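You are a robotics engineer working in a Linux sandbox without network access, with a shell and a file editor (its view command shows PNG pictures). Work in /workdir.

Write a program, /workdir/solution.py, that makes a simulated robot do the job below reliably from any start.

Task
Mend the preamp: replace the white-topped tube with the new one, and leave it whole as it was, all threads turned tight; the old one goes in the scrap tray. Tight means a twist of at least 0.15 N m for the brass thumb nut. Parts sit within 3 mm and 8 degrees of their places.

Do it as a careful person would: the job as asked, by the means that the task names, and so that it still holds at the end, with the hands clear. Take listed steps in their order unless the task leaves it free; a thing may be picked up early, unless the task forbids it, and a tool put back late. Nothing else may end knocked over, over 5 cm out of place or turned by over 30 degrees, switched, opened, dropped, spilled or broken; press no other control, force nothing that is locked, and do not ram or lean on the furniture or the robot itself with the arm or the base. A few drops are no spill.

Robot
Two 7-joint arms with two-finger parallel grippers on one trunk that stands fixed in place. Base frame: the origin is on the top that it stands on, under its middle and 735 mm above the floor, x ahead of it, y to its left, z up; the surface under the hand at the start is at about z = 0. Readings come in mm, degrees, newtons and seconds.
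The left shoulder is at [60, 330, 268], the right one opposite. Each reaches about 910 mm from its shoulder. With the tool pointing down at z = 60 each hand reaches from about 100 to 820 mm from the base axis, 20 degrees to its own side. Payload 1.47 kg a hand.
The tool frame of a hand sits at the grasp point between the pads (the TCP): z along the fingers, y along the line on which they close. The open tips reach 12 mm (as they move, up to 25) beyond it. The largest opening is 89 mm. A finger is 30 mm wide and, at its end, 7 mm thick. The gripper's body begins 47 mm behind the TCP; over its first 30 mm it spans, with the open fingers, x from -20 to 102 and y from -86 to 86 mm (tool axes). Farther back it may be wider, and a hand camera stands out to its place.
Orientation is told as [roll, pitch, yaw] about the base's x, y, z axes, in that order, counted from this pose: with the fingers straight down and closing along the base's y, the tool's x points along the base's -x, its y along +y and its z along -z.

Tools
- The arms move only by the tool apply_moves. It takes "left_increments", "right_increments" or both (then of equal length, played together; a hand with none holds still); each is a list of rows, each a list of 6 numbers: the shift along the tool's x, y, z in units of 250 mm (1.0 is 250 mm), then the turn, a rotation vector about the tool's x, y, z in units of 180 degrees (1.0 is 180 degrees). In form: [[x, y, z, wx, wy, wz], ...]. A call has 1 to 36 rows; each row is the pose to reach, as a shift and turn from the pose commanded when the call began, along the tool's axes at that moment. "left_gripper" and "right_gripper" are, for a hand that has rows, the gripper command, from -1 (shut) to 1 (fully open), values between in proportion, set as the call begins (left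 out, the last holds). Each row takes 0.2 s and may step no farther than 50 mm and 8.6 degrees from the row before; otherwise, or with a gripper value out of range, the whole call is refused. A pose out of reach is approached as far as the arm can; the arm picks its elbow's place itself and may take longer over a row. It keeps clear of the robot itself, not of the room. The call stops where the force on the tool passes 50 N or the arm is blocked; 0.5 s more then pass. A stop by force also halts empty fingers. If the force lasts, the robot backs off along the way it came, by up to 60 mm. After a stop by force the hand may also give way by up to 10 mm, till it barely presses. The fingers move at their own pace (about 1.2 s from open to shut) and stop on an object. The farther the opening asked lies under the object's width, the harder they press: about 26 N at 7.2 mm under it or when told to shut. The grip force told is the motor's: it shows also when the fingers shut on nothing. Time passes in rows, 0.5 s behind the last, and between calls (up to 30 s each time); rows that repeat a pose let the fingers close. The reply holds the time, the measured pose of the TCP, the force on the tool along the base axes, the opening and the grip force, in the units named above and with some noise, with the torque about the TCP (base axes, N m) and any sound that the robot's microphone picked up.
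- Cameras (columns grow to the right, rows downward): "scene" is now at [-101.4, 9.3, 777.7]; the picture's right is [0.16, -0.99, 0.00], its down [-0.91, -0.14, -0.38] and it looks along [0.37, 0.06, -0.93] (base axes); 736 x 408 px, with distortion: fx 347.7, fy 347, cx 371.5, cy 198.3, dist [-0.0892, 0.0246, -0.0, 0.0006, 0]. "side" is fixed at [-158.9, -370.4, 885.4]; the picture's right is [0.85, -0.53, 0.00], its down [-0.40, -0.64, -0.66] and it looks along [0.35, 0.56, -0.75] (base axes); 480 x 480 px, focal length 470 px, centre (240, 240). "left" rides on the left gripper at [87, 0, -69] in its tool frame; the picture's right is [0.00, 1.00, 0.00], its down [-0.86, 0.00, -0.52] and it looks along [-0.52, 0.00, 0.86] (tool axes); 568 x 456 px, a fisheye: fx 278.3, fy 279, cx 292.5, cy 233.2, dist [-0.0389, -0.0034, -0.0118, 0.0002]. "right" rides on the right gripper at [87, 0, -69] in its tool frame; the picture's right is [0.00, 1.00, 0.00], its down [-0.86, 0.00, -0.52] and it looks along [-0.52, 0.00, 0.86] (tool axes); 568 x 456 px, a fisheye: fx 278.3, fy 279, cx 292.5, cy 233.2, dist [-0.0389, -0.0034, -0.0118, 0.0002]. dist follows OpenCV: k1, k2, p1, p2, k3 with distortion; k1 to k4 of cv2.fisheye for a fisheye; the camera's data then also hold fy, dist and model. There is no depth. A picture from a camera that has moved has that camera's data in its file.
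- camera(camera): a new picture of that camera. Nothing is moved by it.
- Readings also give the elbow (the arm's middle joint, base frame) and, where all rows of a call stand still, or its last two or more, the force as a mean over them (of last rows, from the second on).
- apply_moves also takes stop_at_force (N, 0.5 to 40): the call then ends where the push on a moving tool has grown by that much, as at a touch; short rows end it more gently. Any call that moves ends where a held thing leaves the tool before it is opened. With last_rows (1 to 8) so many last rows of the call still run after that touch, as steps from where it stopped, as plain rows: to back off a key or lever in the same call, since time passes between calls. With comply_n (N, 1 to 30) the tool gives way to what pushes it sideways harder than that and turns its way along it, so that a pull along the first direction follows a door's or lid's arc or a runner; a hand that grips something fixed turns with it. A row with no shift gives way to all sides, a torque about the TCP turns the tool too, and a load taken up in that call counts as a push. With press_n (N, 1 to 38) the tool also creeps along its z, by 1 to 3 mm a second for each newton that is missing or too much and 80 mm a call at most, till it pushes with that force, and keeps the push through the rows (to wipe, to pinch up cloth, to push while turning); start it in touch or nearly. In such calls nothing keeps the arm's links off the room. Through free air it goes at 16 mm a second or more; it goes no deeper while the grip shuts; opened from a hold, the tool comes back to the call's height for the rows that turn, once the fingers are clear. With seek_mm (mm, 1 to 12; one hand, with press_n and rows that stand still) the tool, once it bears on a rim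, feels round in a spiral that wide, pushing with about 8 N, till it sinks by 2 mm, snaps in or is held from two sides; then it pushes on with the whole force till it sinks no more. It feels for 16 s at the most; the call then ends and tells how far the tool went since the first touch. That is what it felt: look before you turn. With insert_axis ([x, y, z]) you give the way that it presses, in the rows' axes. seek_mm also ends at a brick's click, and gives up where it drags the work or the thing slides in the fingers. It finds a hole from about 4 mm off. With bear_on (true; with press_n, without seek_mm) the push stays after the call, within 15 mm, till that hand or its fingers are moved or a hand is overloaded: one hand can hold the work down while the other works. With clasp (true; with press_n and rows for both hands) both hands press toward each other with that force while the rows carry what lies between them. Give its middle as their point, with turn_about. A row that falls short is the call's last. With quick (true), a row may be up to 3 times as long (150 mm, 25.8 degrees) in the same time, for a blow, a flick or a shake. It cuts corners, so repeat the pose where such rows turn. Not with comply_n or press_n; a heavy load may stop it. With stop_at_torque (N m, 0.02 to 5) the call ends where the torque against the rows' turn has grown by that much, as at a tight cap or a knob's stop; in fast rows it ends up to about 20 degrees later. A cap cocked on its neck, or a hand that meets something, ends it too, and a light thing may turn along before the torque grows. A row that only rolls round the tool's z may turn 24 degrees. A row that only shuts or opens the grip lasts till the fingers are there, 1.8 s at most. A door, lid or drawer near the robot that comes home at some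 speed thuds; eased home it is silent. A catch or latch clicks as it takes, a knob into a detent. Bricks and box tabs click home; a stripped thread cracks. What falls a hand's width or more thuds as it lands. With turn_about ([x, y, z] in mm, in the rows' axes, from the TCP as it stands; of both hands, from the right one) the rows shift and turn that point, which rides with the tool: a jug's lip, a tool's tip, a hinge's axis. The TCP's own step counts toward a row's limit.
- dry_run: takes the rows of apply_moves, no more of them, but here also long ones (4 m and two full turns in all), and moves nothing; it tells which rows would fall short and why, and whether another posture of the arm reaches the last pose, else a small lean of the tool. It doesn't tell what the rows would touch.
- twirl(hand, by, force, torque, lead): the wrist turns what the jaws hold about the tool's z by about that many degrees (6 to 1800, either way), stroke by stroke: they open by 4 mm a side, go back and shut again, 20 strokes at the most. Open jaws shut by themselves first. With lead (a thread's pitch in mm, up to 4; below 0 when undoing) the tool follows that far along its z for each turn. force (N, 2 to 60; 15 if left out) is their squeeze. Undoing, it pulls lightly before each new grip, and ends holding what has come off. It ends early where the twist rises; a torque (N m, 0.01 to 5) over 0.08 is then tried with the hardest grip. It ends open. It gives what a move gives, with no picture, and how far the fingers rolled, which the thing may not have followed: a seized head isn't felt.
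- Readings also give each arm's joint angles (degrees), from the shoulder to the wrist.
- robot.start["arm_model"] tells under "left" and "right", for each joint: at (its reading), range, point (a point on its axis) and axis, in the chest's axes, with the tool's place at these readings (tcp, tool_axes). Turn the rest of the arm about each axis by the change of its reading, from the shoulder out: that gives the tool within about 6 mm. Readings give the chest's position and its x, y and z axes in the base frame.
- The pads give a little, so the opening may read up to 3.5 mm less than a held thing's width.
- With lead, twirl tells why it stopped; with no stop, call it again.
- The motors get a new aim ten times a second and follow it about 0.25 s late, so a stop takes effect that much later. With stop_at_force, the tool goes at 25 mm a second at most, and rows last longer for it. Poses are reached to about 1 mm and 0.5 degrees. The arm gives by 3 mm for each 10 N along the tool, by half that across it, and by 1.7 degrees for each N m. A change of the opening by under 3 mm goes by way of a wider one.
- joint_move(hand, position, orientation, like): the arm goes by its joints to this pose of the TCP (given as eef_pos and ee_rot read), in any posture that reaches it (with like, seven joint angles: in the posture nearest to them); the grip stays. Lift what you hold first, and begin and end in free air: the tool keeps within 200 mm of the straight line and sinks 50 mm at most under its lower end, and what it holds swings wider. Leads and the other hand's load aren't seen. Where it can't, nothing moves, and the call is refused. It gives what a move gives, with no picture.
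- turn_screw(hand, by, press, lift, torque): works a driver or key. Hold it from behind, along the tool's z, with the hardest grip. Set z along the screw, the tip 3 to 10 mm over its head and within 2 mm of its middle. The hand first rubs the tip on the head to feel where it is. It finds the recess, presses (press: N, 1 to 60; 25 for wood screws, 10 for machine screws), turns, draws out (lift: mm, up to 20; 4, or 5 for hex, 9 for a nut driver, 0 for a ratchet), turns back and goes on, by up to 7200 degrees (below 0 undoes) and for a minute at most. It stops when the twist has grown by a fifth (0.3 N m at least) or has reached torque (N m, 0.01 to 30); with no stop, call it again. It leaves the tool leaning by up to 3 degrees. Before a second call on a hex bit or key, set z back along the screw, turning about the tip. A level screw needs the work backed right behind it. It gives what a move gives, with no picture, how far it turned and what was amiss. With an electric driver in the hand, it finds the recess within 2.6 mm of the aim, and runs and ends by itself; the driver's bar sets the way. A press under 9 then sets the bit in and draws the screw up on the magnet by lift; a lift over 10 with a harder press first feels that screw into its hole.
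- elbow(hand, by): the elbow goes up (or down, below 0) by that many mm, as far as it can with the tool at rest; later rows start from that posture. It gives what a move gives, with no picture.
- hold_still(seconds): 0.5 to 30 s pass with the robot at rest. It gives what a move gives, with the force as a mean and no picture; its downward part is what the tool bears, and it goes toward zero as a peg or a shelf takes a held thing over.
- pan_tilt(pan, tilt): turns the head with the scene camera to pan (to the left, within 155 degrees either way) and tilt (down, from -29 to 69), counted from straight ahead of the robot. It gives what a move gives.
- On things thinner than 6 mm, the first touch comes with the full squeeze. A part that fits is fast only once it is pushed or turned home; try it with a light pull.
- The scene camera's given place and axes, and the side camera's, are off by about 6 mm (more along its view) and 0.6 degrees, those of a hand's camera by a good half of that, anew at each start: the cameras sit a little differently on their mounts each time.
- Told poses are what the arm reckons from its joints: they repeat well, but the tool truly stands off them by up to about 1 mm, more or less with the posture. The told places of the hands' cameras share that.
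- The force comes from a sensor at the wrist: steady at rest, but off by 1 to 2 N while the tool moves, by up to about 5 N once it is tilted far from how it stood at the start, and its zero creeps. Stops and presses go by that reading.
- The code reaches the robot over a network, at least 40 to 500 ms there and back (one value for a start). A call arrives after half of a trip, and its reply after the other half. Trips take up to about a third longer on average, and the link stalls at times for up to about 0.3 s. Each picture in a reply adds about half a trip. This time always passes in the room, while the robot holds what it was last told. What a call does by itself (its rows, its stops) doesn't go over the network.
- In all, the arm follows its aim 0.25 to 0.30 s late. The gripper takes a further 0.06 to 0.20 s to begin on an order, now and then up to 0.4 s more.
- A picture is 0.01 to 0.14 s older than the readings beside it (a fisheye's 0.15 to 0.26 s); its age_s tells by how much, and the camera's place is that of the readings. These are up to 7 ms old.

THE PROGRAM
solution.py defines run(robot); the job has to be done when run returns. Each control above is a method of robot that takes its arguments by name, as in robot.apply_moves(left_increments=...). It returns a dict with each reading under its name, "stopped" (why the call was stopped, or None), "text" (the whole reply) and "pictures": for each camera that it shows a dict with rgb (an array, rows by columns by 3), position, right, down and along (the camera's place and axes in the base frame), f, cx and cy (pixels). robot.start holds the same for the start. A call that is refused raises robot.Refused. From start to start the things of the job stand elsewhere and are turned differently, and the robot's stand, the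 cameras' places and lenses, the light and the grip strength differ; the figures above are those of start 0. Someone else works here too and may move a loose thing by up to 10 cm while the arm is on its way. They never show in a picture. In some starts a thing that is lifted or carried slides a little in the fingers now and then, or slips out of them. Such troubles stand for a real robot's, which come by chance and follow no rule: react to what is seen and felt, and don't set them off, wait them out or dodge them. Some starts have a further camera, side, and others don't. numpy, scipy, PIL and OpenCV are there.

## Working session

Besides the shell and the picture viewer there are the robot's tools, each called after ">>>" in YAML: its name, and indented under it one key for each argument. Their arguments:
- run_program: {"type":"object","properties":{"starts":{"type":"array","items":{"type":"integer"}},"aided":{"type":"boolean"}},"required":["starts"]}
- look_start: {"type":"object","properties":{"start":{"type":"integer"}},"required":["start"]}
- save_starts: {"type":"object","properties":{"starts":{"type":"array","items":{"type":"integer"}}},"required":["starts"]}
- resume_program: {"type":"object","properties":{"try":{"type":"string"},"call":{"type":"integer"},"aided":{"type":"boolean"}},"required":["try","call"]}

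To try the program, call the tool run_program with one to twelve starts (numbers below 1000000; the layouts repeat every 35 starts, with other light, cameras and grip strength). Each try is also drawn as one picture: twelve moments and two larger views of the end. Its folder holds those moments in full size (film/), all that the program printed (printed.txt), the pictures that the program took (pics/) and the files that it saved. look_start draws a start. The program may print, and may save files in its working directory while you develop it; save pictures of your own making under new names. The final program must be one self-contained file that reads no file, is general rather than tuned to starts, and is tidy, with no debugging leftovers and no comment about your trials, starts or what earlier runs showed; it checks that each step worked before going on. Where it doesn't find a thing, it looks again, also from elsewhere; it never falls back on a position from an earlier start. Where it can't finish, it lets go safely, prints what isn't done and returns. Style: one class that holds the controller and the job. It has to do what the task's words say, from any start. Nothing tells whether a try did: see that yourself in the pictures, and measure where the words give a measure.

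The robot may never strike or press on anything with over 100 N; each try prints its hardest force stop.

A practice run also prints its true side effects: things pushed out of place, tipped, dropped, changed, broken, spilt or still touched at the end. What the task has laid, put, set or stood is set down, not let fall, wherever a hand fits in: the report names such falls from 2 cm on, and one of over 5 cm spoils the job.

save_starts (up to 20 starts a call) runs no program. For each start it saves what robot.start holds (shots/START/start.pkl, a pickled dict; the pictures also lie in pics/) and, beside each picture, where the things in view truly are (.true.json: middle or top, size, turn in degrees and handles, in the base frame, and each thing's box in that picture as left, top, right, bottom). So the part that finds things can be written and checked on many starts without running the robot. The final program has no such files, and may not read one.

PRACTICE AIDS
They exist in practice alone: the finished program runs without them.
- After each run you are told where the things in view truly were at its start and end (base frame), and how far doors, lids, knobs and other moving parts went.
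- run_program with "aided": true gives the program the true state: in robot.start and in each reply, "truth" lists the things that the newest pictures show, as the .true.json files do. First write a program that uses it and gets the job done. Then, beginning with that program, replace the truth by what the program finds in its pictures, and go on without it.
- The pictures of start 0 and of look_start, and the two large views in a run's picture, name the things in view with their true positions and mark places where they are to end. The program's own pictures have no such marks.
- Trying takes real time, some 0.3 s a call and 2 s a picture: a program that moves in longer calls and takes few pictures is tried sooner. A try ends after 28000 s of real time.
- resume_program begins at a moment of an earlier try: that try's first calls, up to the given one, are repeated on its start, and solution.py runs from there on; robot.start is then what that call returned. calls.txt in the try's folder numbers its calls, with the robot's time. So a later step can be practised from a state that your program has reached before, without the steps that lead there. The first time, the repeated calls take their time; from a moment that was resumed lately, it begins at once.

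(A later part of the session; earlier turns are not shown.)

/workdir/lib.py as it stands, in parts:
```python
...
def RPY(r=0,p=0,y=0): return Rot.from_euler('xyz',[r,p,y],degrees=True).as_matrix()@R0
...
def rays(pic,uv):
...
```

```bash
cd /workdir; python - <<'E'
import pickle,glob,json,numpy as np
p=pickle.load(open('runs/014_start0/R0.pkl','rb'))
print({k:v for k,v in p.items() if k not in('rgb','state','truth')})
for s in range(0,35,3):
    st=pickle.load(open(f'shots/{s}/start.pkl','rb'))
    print(s,st['left_eef_pos'],st['left_ee_rot'],st['left_joint angles'],st['right_eef_pos'],st['right_ee_rot'],st['head pan, tilt'],list(st['pictures']),st['pictures']['right']['rgb'].shape,round(st['pictures']['right']['f']),st['pictures']['scene']['rgb'].shape)
print(list(st))
E
ls runs/018_start0/ runs/016_start0/pics | head -20; cat runs/016_start0/pics/$(ls runs/016_start0/pics | grep json | head -1)
```

```text
{'position': array([118. ,  89.4, 329.7]), 'right': array([0.e+00, 1.e+00, 4.e-04]), 'down': array([ 8.573e-01, -2.000e-04,  5.150e-01]), 'along': array([ 5.150e-01,  3.000e-04, -8.573e-01]), 'f': 278.3, 'cx': 292.5, 'cy': 233.2, 'fy': 279.0, 'dist': array([-0.0389, -0.0034, -0.0118,  0.0002]), 'model': 'fisheye', 'age_s': 0.202}
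0 [365.4, 488.8, 389.2] [0.2, -0.1, -0.1] [-57.2, -27.2, 21.4, 114.1, 9.5, 91.2, 142.2] [316.7, 44.6, 414.7] [-0.1, -0.1, -0.1] [9.0, 67.8] ['scene', 'right', 'left', 'side'] (456, 568, 3) 278 (408, 736, 3)
3 [418.9, 517.3, 419.4] [0.0, 0.0, 0.0] [-63.2, -13.8, 29.6, 97.6, 6.8, 94.3, 146.1] [384.1, 74.8, 322.7] [0.0, 0.0, 0.1] [17.4, 65.2] ['scene', 'right', 'left', 'side'] (456, 568, 3) 278 (408, 736, 3)
6 [331.9, 450.5, 355.5] [0.0, 0.0, 0.0] [-49.9, -37.1, 17.4, 126.8, 10.4, 89.0, 143.9] [316.7, 45.5, 414.3] [0.0, 0.0, 0.0] [2.7, 61.3] ['scene', 'right', 'left', 'side'] (456, 568, 3) 278 (408, 736, 3)
9 [414.8, 431.7, 321.5] [0.0, 0.0, 0.0] [-39.8, -22.9, 19.5, 122.7, 7.6, 79.1, 156.8] [386.6, 60.7, 358.1] [0.0, 0.0, 0.0] [8.3, 65.0] ['scene', 'right', 'left', 'side'] (456, 568, 3) 278 (408, 736, 3)
12 [361.1, 407.0, 413.5] [-0.1, -0.2, 0.4] [-45.8, -32.5, 20.1, 113.5, 10.9, 97.1, 153.2] [318.9, 31.6, 385.0] [0.0, -0.1, -0.1] [18.5, 67.9] ['scene', 'right', 'left', 'side'] (456, 568, 3) 278 (408, 736, 3)
15 [371.6, 522.1, 339.3] [0.0, 0.0, 0.0] [-54.9, -23.3, 18.5, 120.1, 7.3, 82.1, 141.2] [317.8, 45.4, 405.4] [-0.1, 0.0, -0.3] [21.0, 66.2] ['scene', 'right', 'left', 'side'] (456, 568, 3) 278 (408, 736, 3)
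18 [353.2, 534.7, 335.4] [0.0, 0.0, 0.0] [-53.2, -24.4, 14.5, 122.1, 6.0, 81.7, 139.2] [462.9, 8.2, 332.9] [0.0, 0.0, 0.0] [0.6, 66.8] ['scene', 'right', 'left', 'side'] (456, 568, 3) 278 (408, 736, 3)
21 [342.7, 384.1, 337.3] [-0.1, 0.0, 0.0] [-42.1, -40.8, 20.9, 131.2, 13.5, 87.9, 153.5] [385.4, 67.3, 335.5] [0.0, 0.1, 0.0] [1.5, 65.1] ['scene', 'right', 'left', 'side'] (456, 568, 3) 278 (408, 736, 3)
24 [380.8, 455.4, 329.2] [-0.1, 0.1, 0.0] [-55.6, -29.9, 26.0, 124.9, 12.8, 82.7, 145.7] [318.9, 33.1, 391.1] [0.0, 0.0, -0.1] [9.6, 66.0] ['scene', 'right', 'left', 'side'] (456, 568, 3) 278 (408, 736, 3)
27 [355.3, 552.2, 355.3] [0.0, 0.0, 0.0] [-52.1, -21.4, 12.0, 116.8, 4.4, 84.2, 138.7] [385.5, 68.6, 350.3] [0.0, 0.0, 0.0] [15.4, 62.1] ['scene', 'right', 'left', 'side'] (456, 568, 3) 278 (408, 736, 3)
30 [357.6, 456.0, 344.6] [0.0, 0.0, 0.0] [-45.4, -31.7, 16.3, 125.5, 8.5, 85.2, 147.9] [317.2, 45.4, 401.2] [0.0, 0.0, 0.0] [6.3, 65.6] ['scene', 'right', 'left', 'side'] (456, 568, 3) 278 (408, 736, 3)
33 [270.7, 411.1, 424.8] [0.0, 0.0, -0.1] [-47.5, -45.9, 12.7, 119.9, 9.4, 105.1, 143.8] [317.9, 41.9, 382.1] [0.2, 0.0, 0.0] [0.4, 63.7] ['scene', 'right', 'left', 'side'] (456, 568, 3) 278 (408, 736, 3)
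['stopped', 'text', 'time', 'left_eef_pos', 'left_ee_rot', 'left_force', 'left_moment', 'left_grip_width', 'left_grasp_force', 'left_joint angles', 'left_elbow', 'right_eef_pos', 'right_ee_rot', 'right_force', 'right_moment', 'right_grip_width', 'right_grasp_force', 'right_joint angles', 'right_elbow', 'chest position', 'chest axes', 'head pan, tilt', 'pictures', 'arm_model']
runs/016_start0/pics:
124_right.json
124_right.png
135_right.json
135_right.png
137_right.json
137_right.png
139_right.json
139_right.png
141_right.json
141_right.png
143_right.json
143_right.png
146_right.json
146_right.png
149_right.json
149_right.png
151_right.json
151_right.png
153_right.json
{"position": [131.6, 60.5, 173.6], "right": [-0.7053, 0.7089, -0.0001], "down": [0.6048, 0.6019, 0.5216], "along": [0.3698, 0.3678, -0.8533], "f": 278.3, "cx": 292.5, "cy": 233.2, "fy": 279.0, "dist": [-0.0389, -0.0034, -0.0118, 0.0002], "model": "fisheye", "age_s": 0.209}
```

```bash
cd /workdir; cat > vis.py <<'E'
import cv2, numpy as np
from types import SimpleNamespace as Record
from scipy.optimize import least_squares
from scipy.spatial.transform import Rotation
UP=np.array([0.,0.,1.])
def unit(v): return v/(np.linalg.norm(v,axis=-1,keepdims=True)+1e-9)
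def heading(a):
    a=np.radians(a);return np.stack([np.cos(a),np.sin(a),np.zeros_like(a)],-1)
def placed(pose,points):
    pose=np.asarray(pose,float)[...,None,:];points=np.asarray(points,float)
    c,s=np.cos(np.radians(pose[...,2])),np.sin(np.radians(pose[...,2]))
    u,v,z=points[...,0],points[...,1],points[...,2]
    return np.stack([pose[...,0]+c*u-s*v,pose[...,1]+s*u+c*v,z+0*c],-1)
def project(view,points):
    x,y,z=np.moveaxis(((points-view.eye)@view.axes.T).astype(np.float32),-1,0)
    k=view.dist
    if view.fisheye:
        r=np.hypot(x,y)+1e-6;t=np.minimum(np.arctan2(r,z),1.3);q=t*t
        s=t*(1+q*(k[0]+q*(k[1]+q*(k[2]+q*k[3]))))/r
        a,b=x*s,y*s
    else:
        z=np.maximum(z,1);x,y=x/z,y/z;q=x*x+y*y;s=1+q*(k[0]+q*(k[1]+q*k[4]))
        a=x*s+2*k[2]*x*y+k[3]*(q+2*x*x);b=y*s+k[2]*(q+2*y*y)+2*k[3]*x*y
    return np.stack([a*view.focal[0]+view.middle[0],b*view.focal[1]+view.middle[1]],-1)
def sample(view,points):
    px=project(view,points).astype(np.float32);flat=px.reshape(-1,2)
    n=len(flat);pad=np.zeros((-n%1024,2),np.float32)
    out=cv2.remap(view.tones,np.vstack([flat,pad]).reshape(-1,1024,2),None,cv2.INTER_LINEAR,borderValue=(np.nan,)*3)
    return out.reshape(-1,3)[:n].reshape(px.shape[:-1]+(3,))
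def tip_reach(w): return float(np.interp(w,[12,25,35,50,70,89],[25,24.8,24.2,22.3,18.4,11.8]))
def box_corners(x,y,z): return np.array([[a,b,c] for a in x for b in y for c in z],float)
def hand_parts(w):
    t,h=tip_reach(w),w/2
    f=[box_corners((-15,15),(h,h+7),(t-12,t)),box_corners((-15,15),(h,h+13),(t-42,t-12)),
       np.vstack([box_corners((-18,18),(h,h+15),(t-42,)),box_corners((-18,18),(h-8,h+45),(t-72,t-84))])]
    return f+[p*[1,-1,1] for p in f]+[box_corners((-22,38),(-52,52),(-160,-47))]
def make_view(pic,tcp=None,R=None,w=None):
    rgb=pic['rgb'].astype(np.float32)
    fine=cv2.GaussianBlur(rgb,(0,0),.6);soft=np.log(cv2.GaussianBlur(rgb,(0,0),1.0)+6)
    tones=np.dstack([np.log(fine.mean(2)+6),soft[...,0]-soft[...,1],soft[...,1]-soft[...,2]])
    v=Record(rgb=pic['rgb'],eye=np.array(pic['position'],float),axes=np.array([pic['right'],pic['down'],pic['along']],float),
      focal=(float(pic['f']),float(pic.get('fy',pic['f']))),middle=(float(pic['cx']),float(pic['cy'])),dist=[float(k) for k in pic.get('dist',np.zeros(5))],fisheye=pic.get('model')=='fisheye',tones=tones,tool=R,tcp=tcp)
    v.told=(v.eye,v.axes)
    if R is not None:
        mask=np.ones(tones.shape[:2],np.uint8)
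        cv2.circle(mask,(round(v.middle[0]),round(v.middle[1])),round(v.focal[0]*1.01),0,-1)
        for part in hand_parts(w):
            pts=(part[:,None]+part[None])/2
            px=project(v,pts.reshape(-1,3)@R.T+tcp)
            cv2.fillConvexPoly(mask,cv2.convexHull(px.astype(np.int32)),1)
        v.mask=cv2.dilate(mask,np.ones((9,9),np.uint8))>0
        tones[v.mask]=np.nan
    return v
def correct(view,mount):
    eye,axes=view.told
    view.eye=eye+view.tool@mount[:3]
    view.axes=axes@Rotation.from_rotvec(view.tool@mount[3:],degrees=True).as_matrix().T
def grid(*axes): return np.stack(np.meshgrid(*axes,indexing='ij'),-1)
def brass(t):
    return np.clip(np.maximum((t[...,2]-t[...,1]-.3)/.5,(t[...,0]-5.35)/.15),0,1)
def disc(r): return cv2.getStructuringElement(cv2.MORPH_ELLIPSE,(2*r+1,)*2).astype(np.float32)
def rough_preamp(views):
    xs,ys=np.arange(60,560,2.),np.arange(-300,600,2.)
    G=grid(xs,ys,[136.])[:,:,0]
    core=disc(5);ring=disc(11)-np.pad(disc(8),3)
    tot=0
    for v in views:
        t=sample(v,G);b=np.nan_to_num(brass(t));dark=np.nan_to_num(np.clip((np.nanmedian(t[...,0])-t[...,0])/.3,0,1))
        r=(cv2.filter2D(b,-1,core/core.sum())-cv2.filter2D(b,-1,ring/ring.sum())).clip(0)*cv2.filter2D(dark,-1,ring/ring.sum())
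        tot=tot+np.sqrt(cv2.dilate(r.clip(0),disc(3).astype(np.uint8)))
    tot=cv2.GaussianBlur(tot,(0,0),2)
    best=(-1,)
    for a in range(-90,90,2):
        d=heading(a+90.)[:2]*34
        m=np.minimum(*[cv2.warpAffine(tot,np.array([[1,0,s*d[1]],[0,1,s*d[0]]]),tot.shape[::-1]) for s in(1,-1)])
        i,j=np.unravel_index(m.argmax(),m.shape)
        if m[i,j]>best[0]: best=(m[i,j],np.array([xs[i],ys[j],a]))
    return best
def climb(score,start,span,rounds=6,n=2):
    best=np.array(start,float);span=np.array(span,float)
    steps=grid(*[np.linspace(-1,1,2*n+1) if s else [0.] for s in span]).reshape(-1,len(span))
    for _ in range(rounds):
        tries=best+steps*span;s=score(tries);best=tries[np.argmax(s)];span=span*.5
    return best,s.max()
def nut_score(view,xy,top,gap):
    d=heading(np.arange(0,360,10.));c=np.c_[xy,np.full(len(xy),top)][:,None]
    low=np.clip(((view.eye-c)*d).sum(-1)-12.3,0,1)[...,None]*13*UP
    f=lambda t: brass(t)+.25*t[...,0]
    e=f(sample(view,c-low+d*(12.3-gap)))-f(sample(view,c-low+d*(12.3+gap)))
    e=np.where(low[...,2]>0,.3,1)*np.tanh(e)
    hub=sample(view,c+d*(4+gap+.8))[...,0]-sample(view,c+d*3.8)[...,0]
    return np.nan_to_num(e).mean(-1)+.5*np.nan_to_num(np.tanh(hub*2)).mean(-1)
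def nut_in(view,guess,top,span=12):
    xy,s=climb(lambda p:nut_score(view,p,top,3),guess,(span,span),1,6)
    return climb(lambda p:nut_score(view,p,top,1),xy,(2,2),5)
NUTS=np.array([[0,-68,136.],[0,68,136.]])
def calibrate(views,pose):
    seen=[]
    for v in views:
        for k,p in enumerate(placed(pose,NUTS)):
            xy,s=nut_in(v,p[:2],136)
            if s>.35: seen.append((v,k,project(v,np.r_[xy,136]),s))
    def misfit(x):
        for v in views: correct(v,x[:6])
        P=placed(x[6:],NUTS)
        return np.concatenate([(project(v,P[k])-px)/.7 for v,k,px,s in seen]+[x[:3]/3,x[3:6]/.3])
    r=least_squares(misfit,np.r_[np.zeros(6),pose],loss='soft_l1',diff_step=None,jac=lambda x:np.stack([(misfit(x+e)-misfit(x-e))/.1 for e in np.eye(9)*.05],1))
    res=misfit(r.x)[:-6]*.7
    return r.x[:6],r.x[6:],res,[s[3] for s in seen]
E
cat > dat.py <<'E'
import pickle,glob,json,os,numpy as np
from lib import RPY
import vis
def truth(s):
    T=json.load(open(glob.glob(f'shots/{s%35}/**/*scene*.true.json',recursive=True)[0]));return T if isinstance(T,list) else T['things']
def get(s,name): return [t for t in truth(s) if t['name']==name]
def load(f,hand):
    p=pickle.load(open(f,'rb'));st=p['state']
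    if hand=='scene': return vis.make_view(p)
    v=vis.make_view(p,np.array(st[hand+'_eef_pos']),RPY(*st[hand+'_ee_rot']),st[hand+'_grip_width']);v.truth=p['truth'];return v
def startviews(s):
    st=pickle.load(open(f'shots/{s}/start.pkl','rb'))
    return [vis.make_view(st['pictures']['scene'])]+[vis.make_view(st['pictures'][h],np.array(st[h+'_eef_pos']),RPY(*st[h+'_ee_rot']),st[h+'_grip_width']) for h in('left','right')]
S12=[0,1,2,6,10,11,13,18,19,22,24,34]
E
cat > t2.py <<'E'
from dat import *;from vis import *;import time
np.set_printoptions(precision=2,suppress=True,linewidth=200)
out=[]
for s in range(35):
    q,p=rough_preamp(startviews(s));C=get(s,'tube cage')[0]['centre']
    out.append(f"{s}:{q:.1f} {p[0]-C[0]:.0f},{p[1]-C[1]:.0f},{p[2]:.0f}")
print(' | '.join(out))
for s in S12:
    V=[load(f'runs/014_start{s}/R{k}.pkl','right') for k in range(5)]
    C=[t for t in V[0].truth if t['name']=='tube cage'][0]
    t=time.time();m,p,res,sc=calibrate(V,np.array([C['centre'][0]+3,C['centre'][1]-3,1]))
    print(s,m,p-[*C['centre'][:2],C['yaw']+90],'rms %.2f max %.1f'%(res.std(),abs(res).max()),len(sc),'%.2f'%min(sc),'%.1fs'%(time.time()-t))
E
python t2.py
```

```text
0:1.2 -3,-2,0 | 1:0.7 -5,12,0 | 2:1.3 -3,8,0 | 3:1.7 1,-2,0 | 4:2.0 3,2,0 | 5:1.4 -3,0,0 | 6:1.5 -1,2,0 | 7:0.7 11,-6,0 | 8:1.7 -1,-2,0 | 9:1.3 -1,-10,0 | 10:1.9 3,-6,0 | 11:2.2 3,6,0 | 12:2.0 3,-4,0 | 13:0.6 -1,8,0 | 14:1.6 1,-2,0 | 15:1.4 -3,-8,0 | 16:2.2 1,4,0 | 17:1.4 -3,0,0 | 18:0.7 1,-2,0 | 19:1.6 -1,4,0 | 20:2.0 5,6,0 | 21:2.0 -3,0,0 | 22:2.2 -3,2,0 | 23:1.3 -1,4,0 | 24:1.6 5,6,0 | 25:1.9 1,0,0 | 26:1.5 5,2,0 | 27:1.4 -3,2,0 | 28:1.5 1,-6,0 | 29:1.7 1,2,0 | 30:2.1 -3,-2,0 | 31:1.9 -1,0,0 | 32:1.5 1,2,0 | 33:2.1 3,0,0 | 34:2.1 -3,4,0
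0 [ 0.78  1.89 -8.03 -0.52  0.05 -0.15] [-0.43 -0.96 -0.2 ] rms 0.42 max 1.1 6 0.39 0.1s
1 [-0.34  0.48 -4.08 -0.17 -0.3   0.  ] [ 0.09  0.06 -0.04] rms 0.54 max 1.2 8 0.38 0.1s
2 [-0.59 -0.68 -2.38 -0.37 -0.19 -0.01] [-0.19  0.16 -0.12] rms 0.47 max 1.1 8 0.38 0.1s
6 [-0.74  0.36 -6.97  0.13 -0.23  0.04] [-0.37 -0.07 -0.2 ] rms 0.40 max 0.7 7 0.41 0.1s
10 [ 0.02  0.62 -2.06 -0.5  -0.22 -0.47] [-1.03 -0.3   0.36] rms 2.57 max 11.6 10 0.37 0.1s
11 [ 3.77  0.17  0.32 -0.17 -0.08 -0.5 ] [-0.34  0.39  0.03] rms 0.73 max 1.8 9 0.36 0.1s
13 [ 2.04 -0.14 -4.12 -0.06 -0.15 -0.04] [ 0.12 -0.53  0.4 ] rms 0.64 max 1.7 6 0.36 0.1s
18 [-0.63  2.26 -2.06 -0.18 -0.01 -0.25] [-0.58  0.02  0.04] rms 0.60 max 2.0 10 0.36 0.1s
19 [-2.61 -2.24 -4.1  -0.1  -0.04 -0.12] [0.25 0.99 0.02] rms 0.56 max 1.5 8 0.39 0.1s
22 [-2.    0.33 -0.14 -0.19 -0.13 -0.12] [-0.33  0.03  0.15] rms 0.41 max 0.8 9 0.44 0.1s
24 [ 1.68 -1.89 -3.68  0.09 -0.16  0.09] [ 0.84 -0.3   0.5 ] rms 0.71 max 1.8 6 0.40 0.1s
34 [-3.42  0.2   3.45 -0.08  0.06 -0.01] [ 0.23 -0.37  0.28] rms 0.34 max 0.8 10 0.39 0.2s
```

```bash
cd /workdir; cat >> dat.py <<'E'
import cv2
def crop(v,P,lines=(),size=60,k=4,gain=1):
    u,w=vis.project(v,np.array(P,float));M=np.array([[k,0,size*k/2-k*u],[0,k,size*k/2-k*w]])
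    im=cv2.warpAffine(np.clip(v.rgb[:,:,::-1]*float(gain),0,255).astype(np.uint8),M,(size*k,size*k),flags=cv2.INTER_CUBIC)
    for L in lines:
        for q in vis.project(v,np.array(L,float).reshape(-1,3))@M[:,:2].T+M[:,2]:
            if np.isfinite(q).all() and abs(q).max()<1e4: cv2.circle(im,(int(round(q[0])),int(round(q[1]))),1,(0,255,0),-1)
    return im
def sheet(ims,cols,f='v/m.png'):
    ims=list(ims)+[ims[0]*0]*(-len(ims)%cols)
    cv2.imwrite(f,np.vstack([np.hstack(ims[i:i+cols]) for i in range(0,len(ims),cols)]))
E
cat > t3.py <<'E'
from dat import *;from vis import *
ims=[]
for s in (0,24):
    V=[load(f'runs/014_start{s}/R{k}.pkl','right') for k in range(5)]
    C=[t for t in V[0].truth if t['name']=='tube cage'][0]
    m,p,res,sc=calibrate(V,np.array([C['centre'][0]+3,C['centre'][1]-3,1]))
    for P in placed(p,NUTS):
      for v in V:
        xy,q=nut_in(v,P[:2],136);c=np.r_[xy,136];d=heading(np.arange(0,360,20.))
        im=crop(v,P,[c+d*12.3,c+d*3.8],64,4);cv2.putText(im,'%.2f'%q,(3,14),0,.5,(255,255,255),1);ims.append(im)
sheet(ims,5)
E
python t3.py
```

```text
(no output)
```

View /workdir/v/m.png

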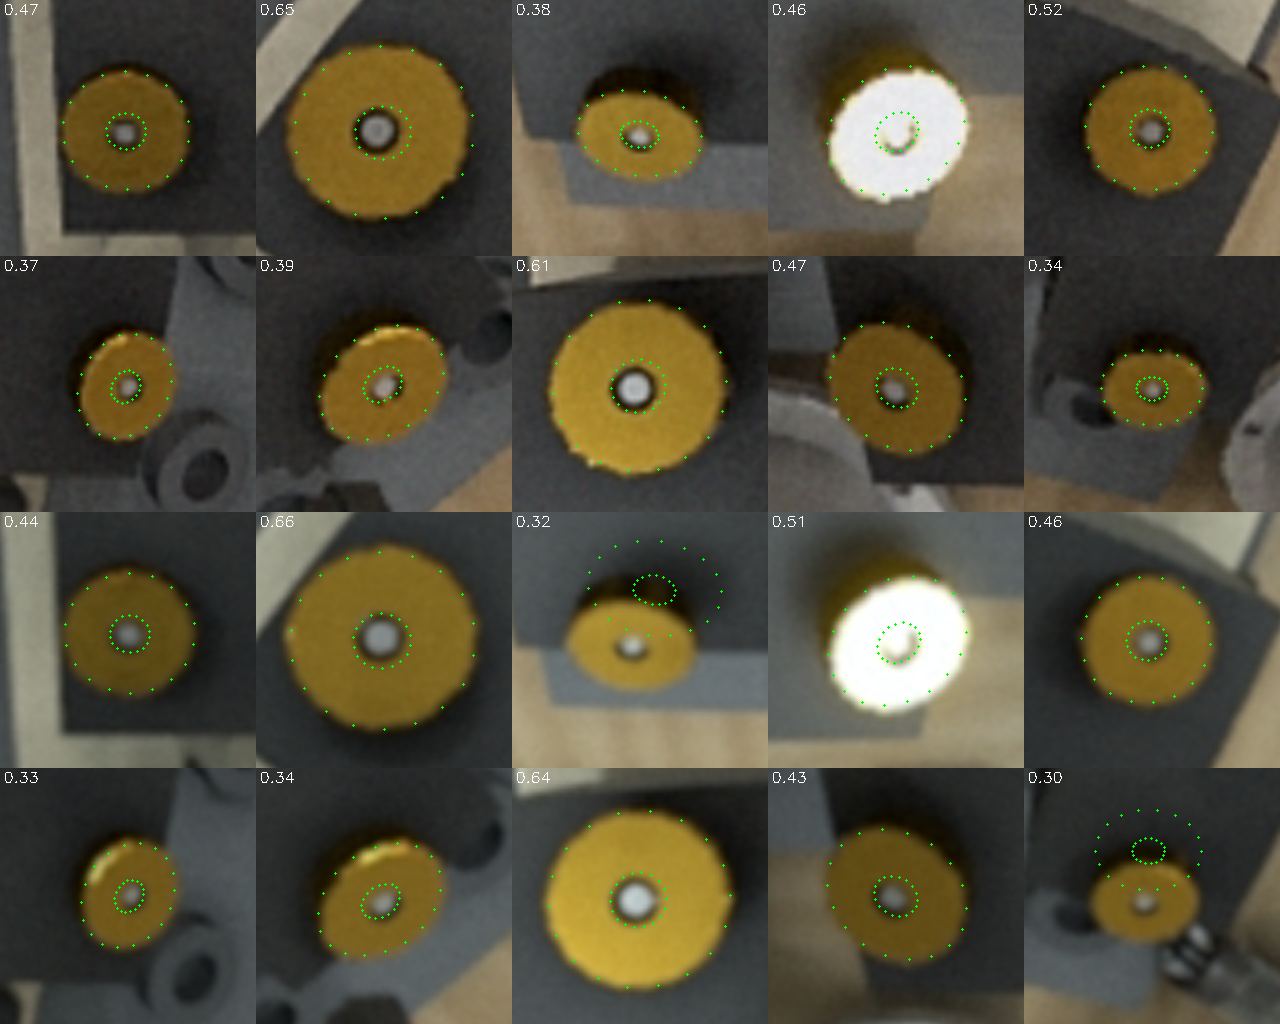

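```bash
cd /workdir; python - <<'E'
s=open('vis.py').read()
a=s.index("    low=np.clip(((view.eye-c)");b=s.index("def nut_in")
s=s[:a]+'''    f=lambda t: .7*brass(t)+t[...,0]
    e=np.tanh(f(sample(view,c+d*(12.2-gap)))-f(sample(view,c+d*(12.2+gap))))
    hub=sample(view,c+d*5.5)[...,0]-sample(view,c+d*2.9)[...,0]
    return np.nan_to_num(e).mean(-1)+.5*np.nan_to_num(np.tanh(hub*2)).mean(-1)
'''+s[b:]
s=s.replace("climb(lambda p:nut_score(view,p,top,1),xy,(2,2),5)","climb(lambda p:nut_score(view,p,top,.8),xy,(2,2),6)")
open('vis.py','w').write(s)
E
python t2.py | tail -12
```

```text
0 [ 0.96  2.88 -6.73 -0.35  0.12 -0.05] [-0.45 -1.24 -0.1 ] rms 0.38 max 1.0 10 0.60 0.2s
1 [ 0.37  1.   -2.46 -0.07 -0.56 -0.05] [-0.01 -0.17  0.01] rms 0.39 max 0.8 10 0.54 0.2s
2 [-0.51 -0.   -1.08 -0.26 -0.24  0.04] [-0.28 -0.09 -0.1 ] rms 0.33 max 0.7 10 0.46 0.1s
6 [-0.6   0.8  -4.69  0.2  -0.27  0.06] [-0.5  -0.44 -0.13] rms 0.50 max 1.0 10 0.62 0.2s
10 [-0.23  1.95 -1.4  -0.19 -0.08 -0.26] [-1.16 -0.39  0.34] rms 0.29 max 0.6 10 0.57 0.1s
11 [ 3.83  0.33  1.36 -0.06 -0.15 -0.59] [-0.55  0.25  0.12] rms 0.63 max 1.2 10 0.62 0.1s
13 [ 2.64 -0.13 -1.03 -0.04 -0.55 -0.1 ] [ 0.2  -1.09  0.38] rms 0.63 max 1.2 10 0.46 0.2s
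18 [-0.25  2.69 -1.   -0.06 -0.08 -0.23] [-0.68 -0.11  0.09] rms 0.42 max 1.0 10 0.65 0.2s
19 [-2.13 -1.96 -2.25 -0.05 -0.21 -0.1 ] [0.25 0.67 0.08] rms 0.30 max 0.7 10 0.56 0.2s
22 [-2.08  0.81  0.75 -0.04 -0.16 -0.13] [-0.51 -0.19  0.18] rms 0.25 max 0.8 10 0.55 0.1s
24 [ 1.55 -1.37 -2.48  0.09 -0.13  0.12] [ 0.7  -0.42  0.13] rms 0.74 max 1.4 10 0.43 0.2s
34 [-3.64  0.33  4.11 -0.04  0.07 -0.04] [ 0.12 -0.44  0.25] rms 0.27 max 0.6 10 0.62 0.1s
```

```bash
cd /workdir; cat > t4.py <<'E'
from dat import *;from vis import *
V=[load(f'runs/014_start0/R{k}.pkl','right') for k in range(5)]
m,p,res,sc=calibrate(V,np.array([195,150,0.]))
W=[load(f,'right') for f in('runs/016_start0/g0.pkl','runs/016_start0/g1.pkl','runs/011_start0/e4.pkl','runs/011_start0/e0.pkl')]
for v in W: correct(v,m)
def rect(u0,u1,v0,v1,z,st=5):
    return [[u,v,z] for u in np.arange(u0,u1+.1,st) for v in(v0,v1)]+[[u,v,z] for v in np.arange(v0,v1+.1,st) for u in(u0,u1)]
def circ(u,v,z,r,st=20): return np.array([u,v,z])+heading(np.arange(0,360.,st))*r
L=[rect(-45,105,-105,105,39),rect(50,100,20,85,88),circ(75,-45,85,13),circ(75,-78,85,13),circ(-15,190,23,20),circ(75,190,23,20),circ(0,-26,51,18),circ(0,26,51,18),rect(-60,120,-240,240,9,10),
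 [[-30,26,39],[-22,26,39],[-30,-26,39],[-22,-26,39]],circ(0,68,135,3,60),circ(0,-68,135,3,60),circ(0,68,39,4,60),circ(0,-68,39,4,60)]
L=[placed(p,l) for l in L]
sheet([crop(v,[220,160,40],L,320,2.5 if 0 else 3) for v in(W[2],W[3])]+[crop(V[3],[220,160,40],L,320,3),crop(W[0],[220,160,40],L,320,3)],2)
E
python t4.py
```

```text
(no output)
```

View /workdir/v/m.png

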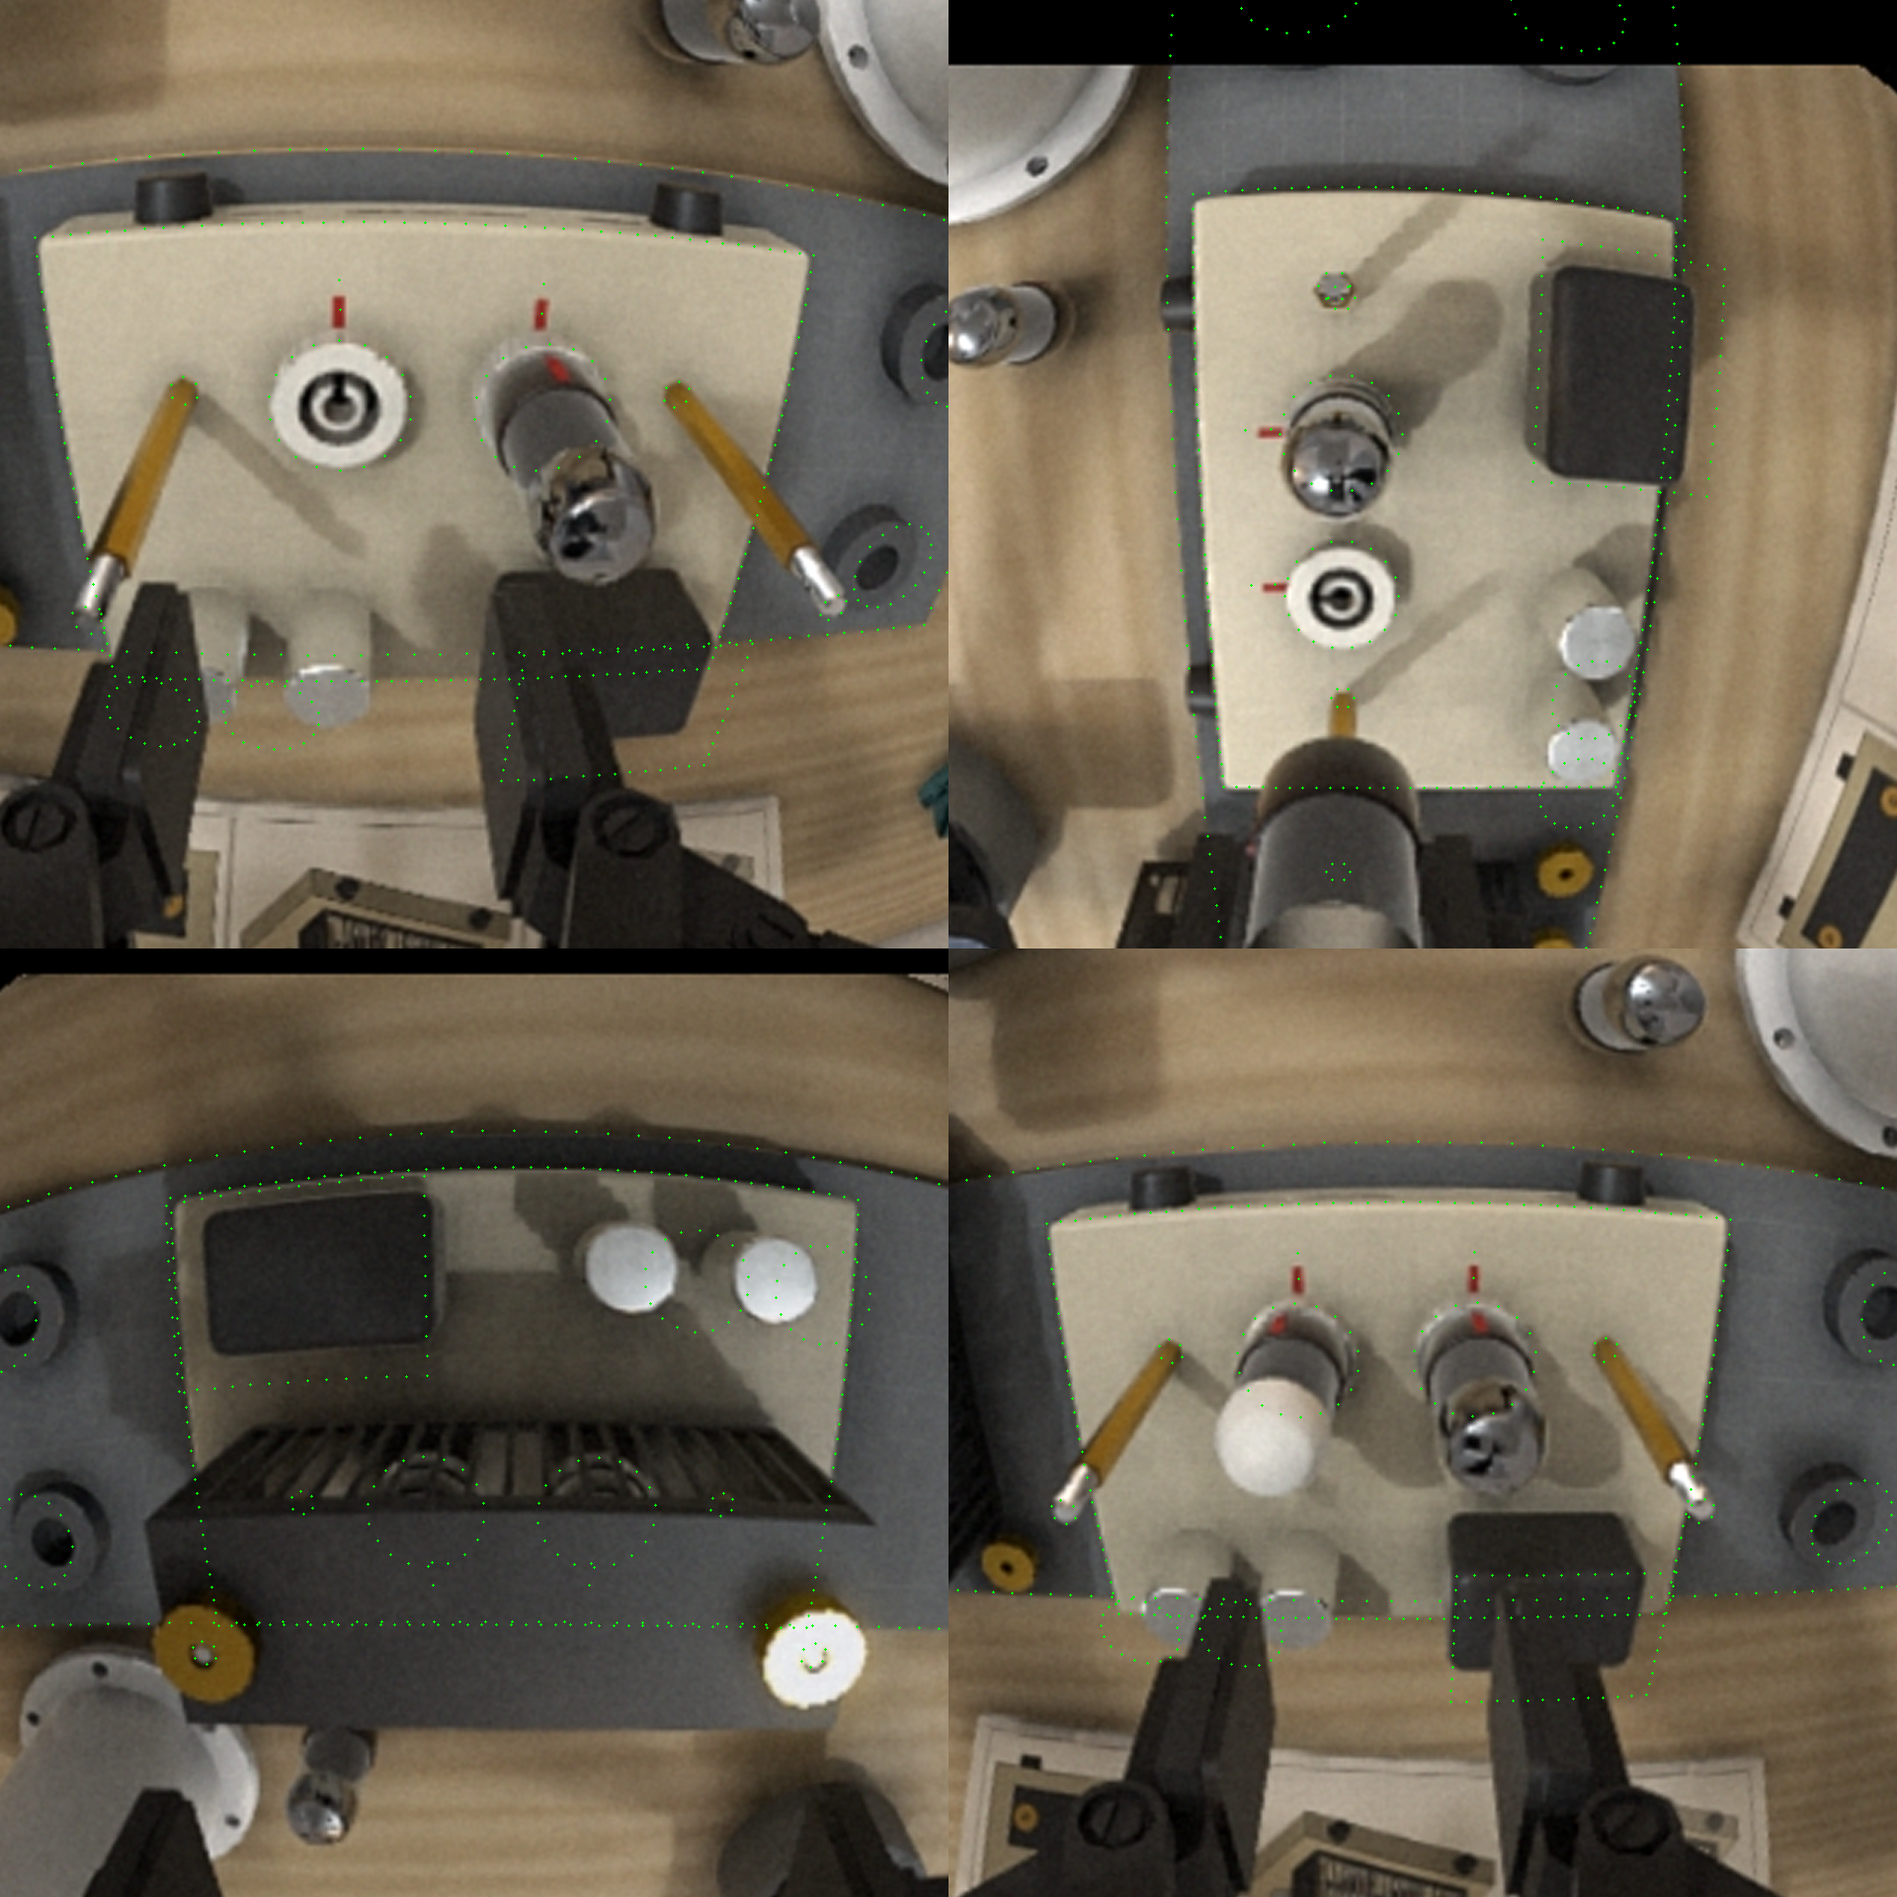

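```bash
cd /workdir; cat >> t4.py <<'E'
import lib
np.set_printoptions(precision=1,suppress=True)
def aspic(v): return dict(position=v.eye,right=v.axes[0],down=v.axes[1],along=v.axes[2],f=v.focal[0],fy=v.focal[1],cx=v.middle[0],cy=v.middle[1],dist=v.dist,model='fisheye')
PV=[W[2],W[3],V[3],W[0]]
def ray(x,y):
    v=PV[int(x//960+2*(y//960))];c=project(v,np.array([220,160,40.]));return v.eye,lib.rays(aspic(v),c+(np.array([x%960,y%960])-480)/3)[0]
def tri(*rs):
    A=sum(np.eye(3)-np.outer(d,d) for o,d in rs);b=sum((np.eye(3)-np.outer(d,d))@o for o,d in rs);return np.linalg.solve(A,b)
for n,pts in dict(cap1=[(331,703),(1616,651),(640,1283),(1311,1638)],cap2=[(1601,761),(785,1296),(1190,1635)],t1=[(1573,268),(213,1372)],t2=[(1715,288),(205,1228)],t3=[(1703,492),(438,1203)],t4=[(1565,482),(438,1358)],
  r1=[(887,572),(1857,1541),(17,1335)],r2=[(54,1560),(1908,1330)],m1=[(343,315),(1290,595),(1314,1296)],m2=[(548,318),(1285,437),(1492,1295)],sock=[(343,411),(1357,606)],dome=[(606,531),(1356,470),(1514,1463)]).items():
    print(n,tri(*[ray(*q) for q in pts])-[p[0],p[1],0])
g2=load('runs/016_start0/g2.pkl','right');correct(g2,m)
g1=W[1]
r=lambda v,x,y:(v.eye,lib.rays(aspic(v),[x,y])[0])
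print('bracket',tri(r(g2,1441-1136,42),r(g1,737-568,368)),tri(r(g2,1530-1136,46),r(g1,744-568,318)))
# lying tubes
ims=[]
for s,n in((18,'R2'),(22,'R2'),(2,'R2')):
    V=[load(f'runs/014_start{s}/R{k}.pkl','right') for k in range(5)]
    C=[t for t in V[0].truth if t['name']=='tube cage'][0]
    m,p,res,sc=calibrate(V,np.array([*C['centre'][:2],0.]))
    N=[t for t in V[2].truth if t['name']=='tube' and t['centre'][2]<70][0];print(N)
    a={18:-129,22:-126,2:-70}[s]
    for a in [N['yaw']-90]:
        ax=heading(a*1.)*np.sin(np.radians(N['tilt']))+UP*np.cos(np.radians(N['tilt']))
        v=V[2];c=np.array(N['centre']);sd=unit(np.cross(ax,v.eye-c));fr=np.cross(sd,ax)
        G=c+grid(np.arange(-50,50,.125),np.arange(-25,25,.125))@np.array([ax,sd])
        px=project(v,G).astype(np.float32);im=cv2.remap(np.clip(v.rgb[:,:,::-1]*2.,0,255).astype(np.uint8),px,None,cv2.INTER_CUBIC)
        for k in range(0,800,80): cv2.line(im,(0,k),(20,k),(0,255,0));cv2.putText(im,str(k//8-13),(24,k+4),0,.4,(0,255,0))
        for k in range(0,400,40): cv2.line(im,(k,0),(k,20),(0,255,0))
        ims.append(im)
sheet(ims,3)
E
python t4.py
```

```text
cap1 [ 76.6 -30.2  74.5]
cap2 [ 76.6 -68.6  74.5]
t1 [56.6 79.7 75. ]
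t2 [96.8 79.6 75.4]
t3 [97.4 19.3 75.4]
t4 [56.6 19.3 75.8]
r1 [ 74.1 179.5  23.6]
r2 [-14.9 178.9  24.5]
m1 [-22.1 -26.1  41.1]
m2 [-22.1  25.7  41. ]
sock [ -0.4 -26.5  51.4]
dome [  0.5  26.5 104.9]
bracket [ 69.9 -25.9 121. ] [73.2 28.  88.5]
{'name': 'tube', 'centre': [209.0, 291.0, 23.0], 'size': [30.0, 30.0, 74.0], 'yaw': -39.0, 'tilt': 92, 'foot_top_z': [5.0, 42.0]}
{'name': 'tube', 'centre': [244.0, 339.0, 23.0], 'size': [30.0, 30.0, 74.0], 'yaw': -36.0, 'tilt': 92, 'foot_top_z': [5.0, 42.0]}
{'name': 'tube', 'centre': [338.0, 330.0, 36.0], 'size': [30.0, 30.0, 74.0], 'yaw': -170.0, 'tilt': 53, 'foot_top_z': [-1.0, 73.0]}
```

View /workdir/v/m.png

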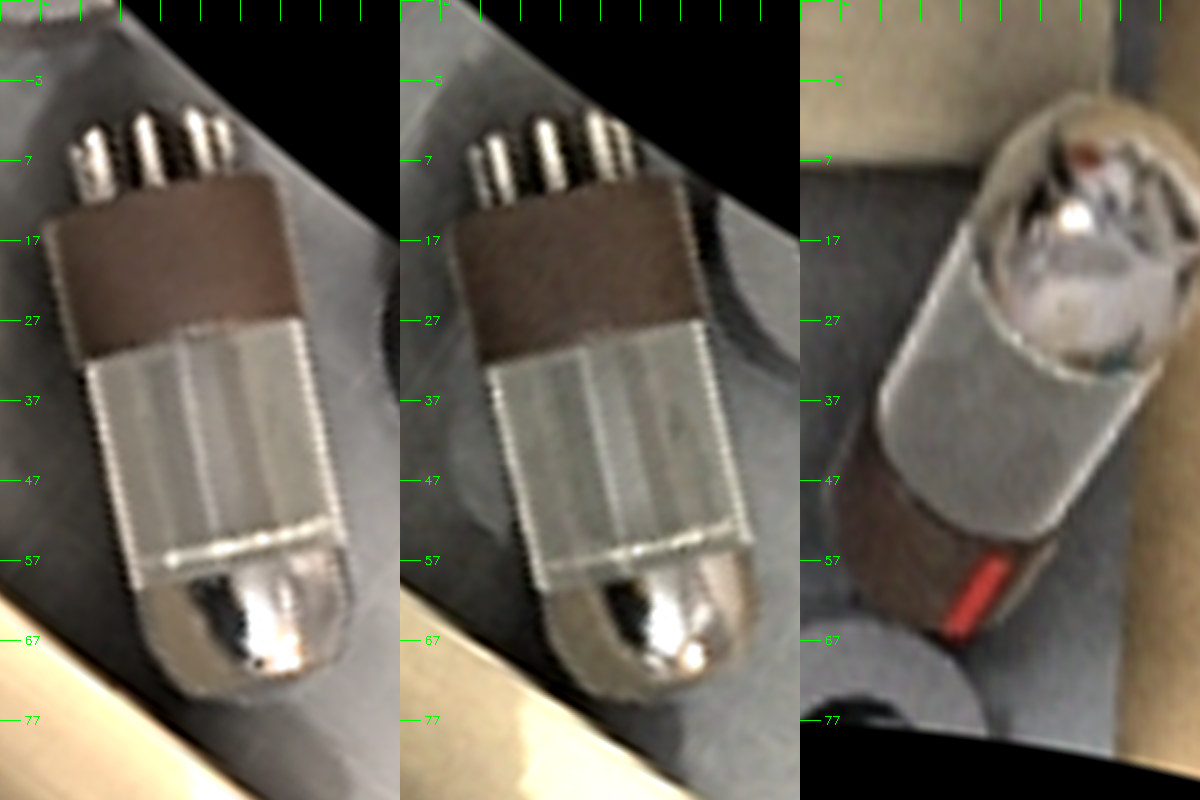

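```bash
cd /workdir; cat >> dat.py <<'E'
def survey(s):
    V=[load(f'runs/014_start{s}/R{k}.pkl','right') for k in range(5)]
    C=[t for t in V[0].truth if t['name']=='tube cage'][0]
    m,p,res,sc=vis.calibrate(V,np.array([*C['centre'][:2],0.]))
    L=[load(f'runs/014_start{s}/{k}.pkl','left') for k in('L0','L1')]
    N=[t for v in V+L for t in v.truth if t['name']=='tube' and t['centre'][2]<70][0]
    return V,L,p,N
E
cat > t5.py <<'E'
from dat import *;from vis import *
ims=[];import copy
for s in (1,6,13,19,24,34):
    V,L,p,N=survey(s)
    for v in L+V[:1]+V[2:4]:
        t=v.tones;b=t[...,1]-.55*t[...,2];b=b-np.nanmedian(b)
        w=copy.copy(v);w.rgb=np.repeat(np.nan_to_num(np.clip(b*700+50,0,255))[...,None],3,2).astype(np.uint8)
        ims+=[crop(v,N['centre'],(),90,2,1.5),crop(w,N['centre'],(),90,2)]
sheet(ims,10)
E
python t5.py
```

```text
(no output)
```

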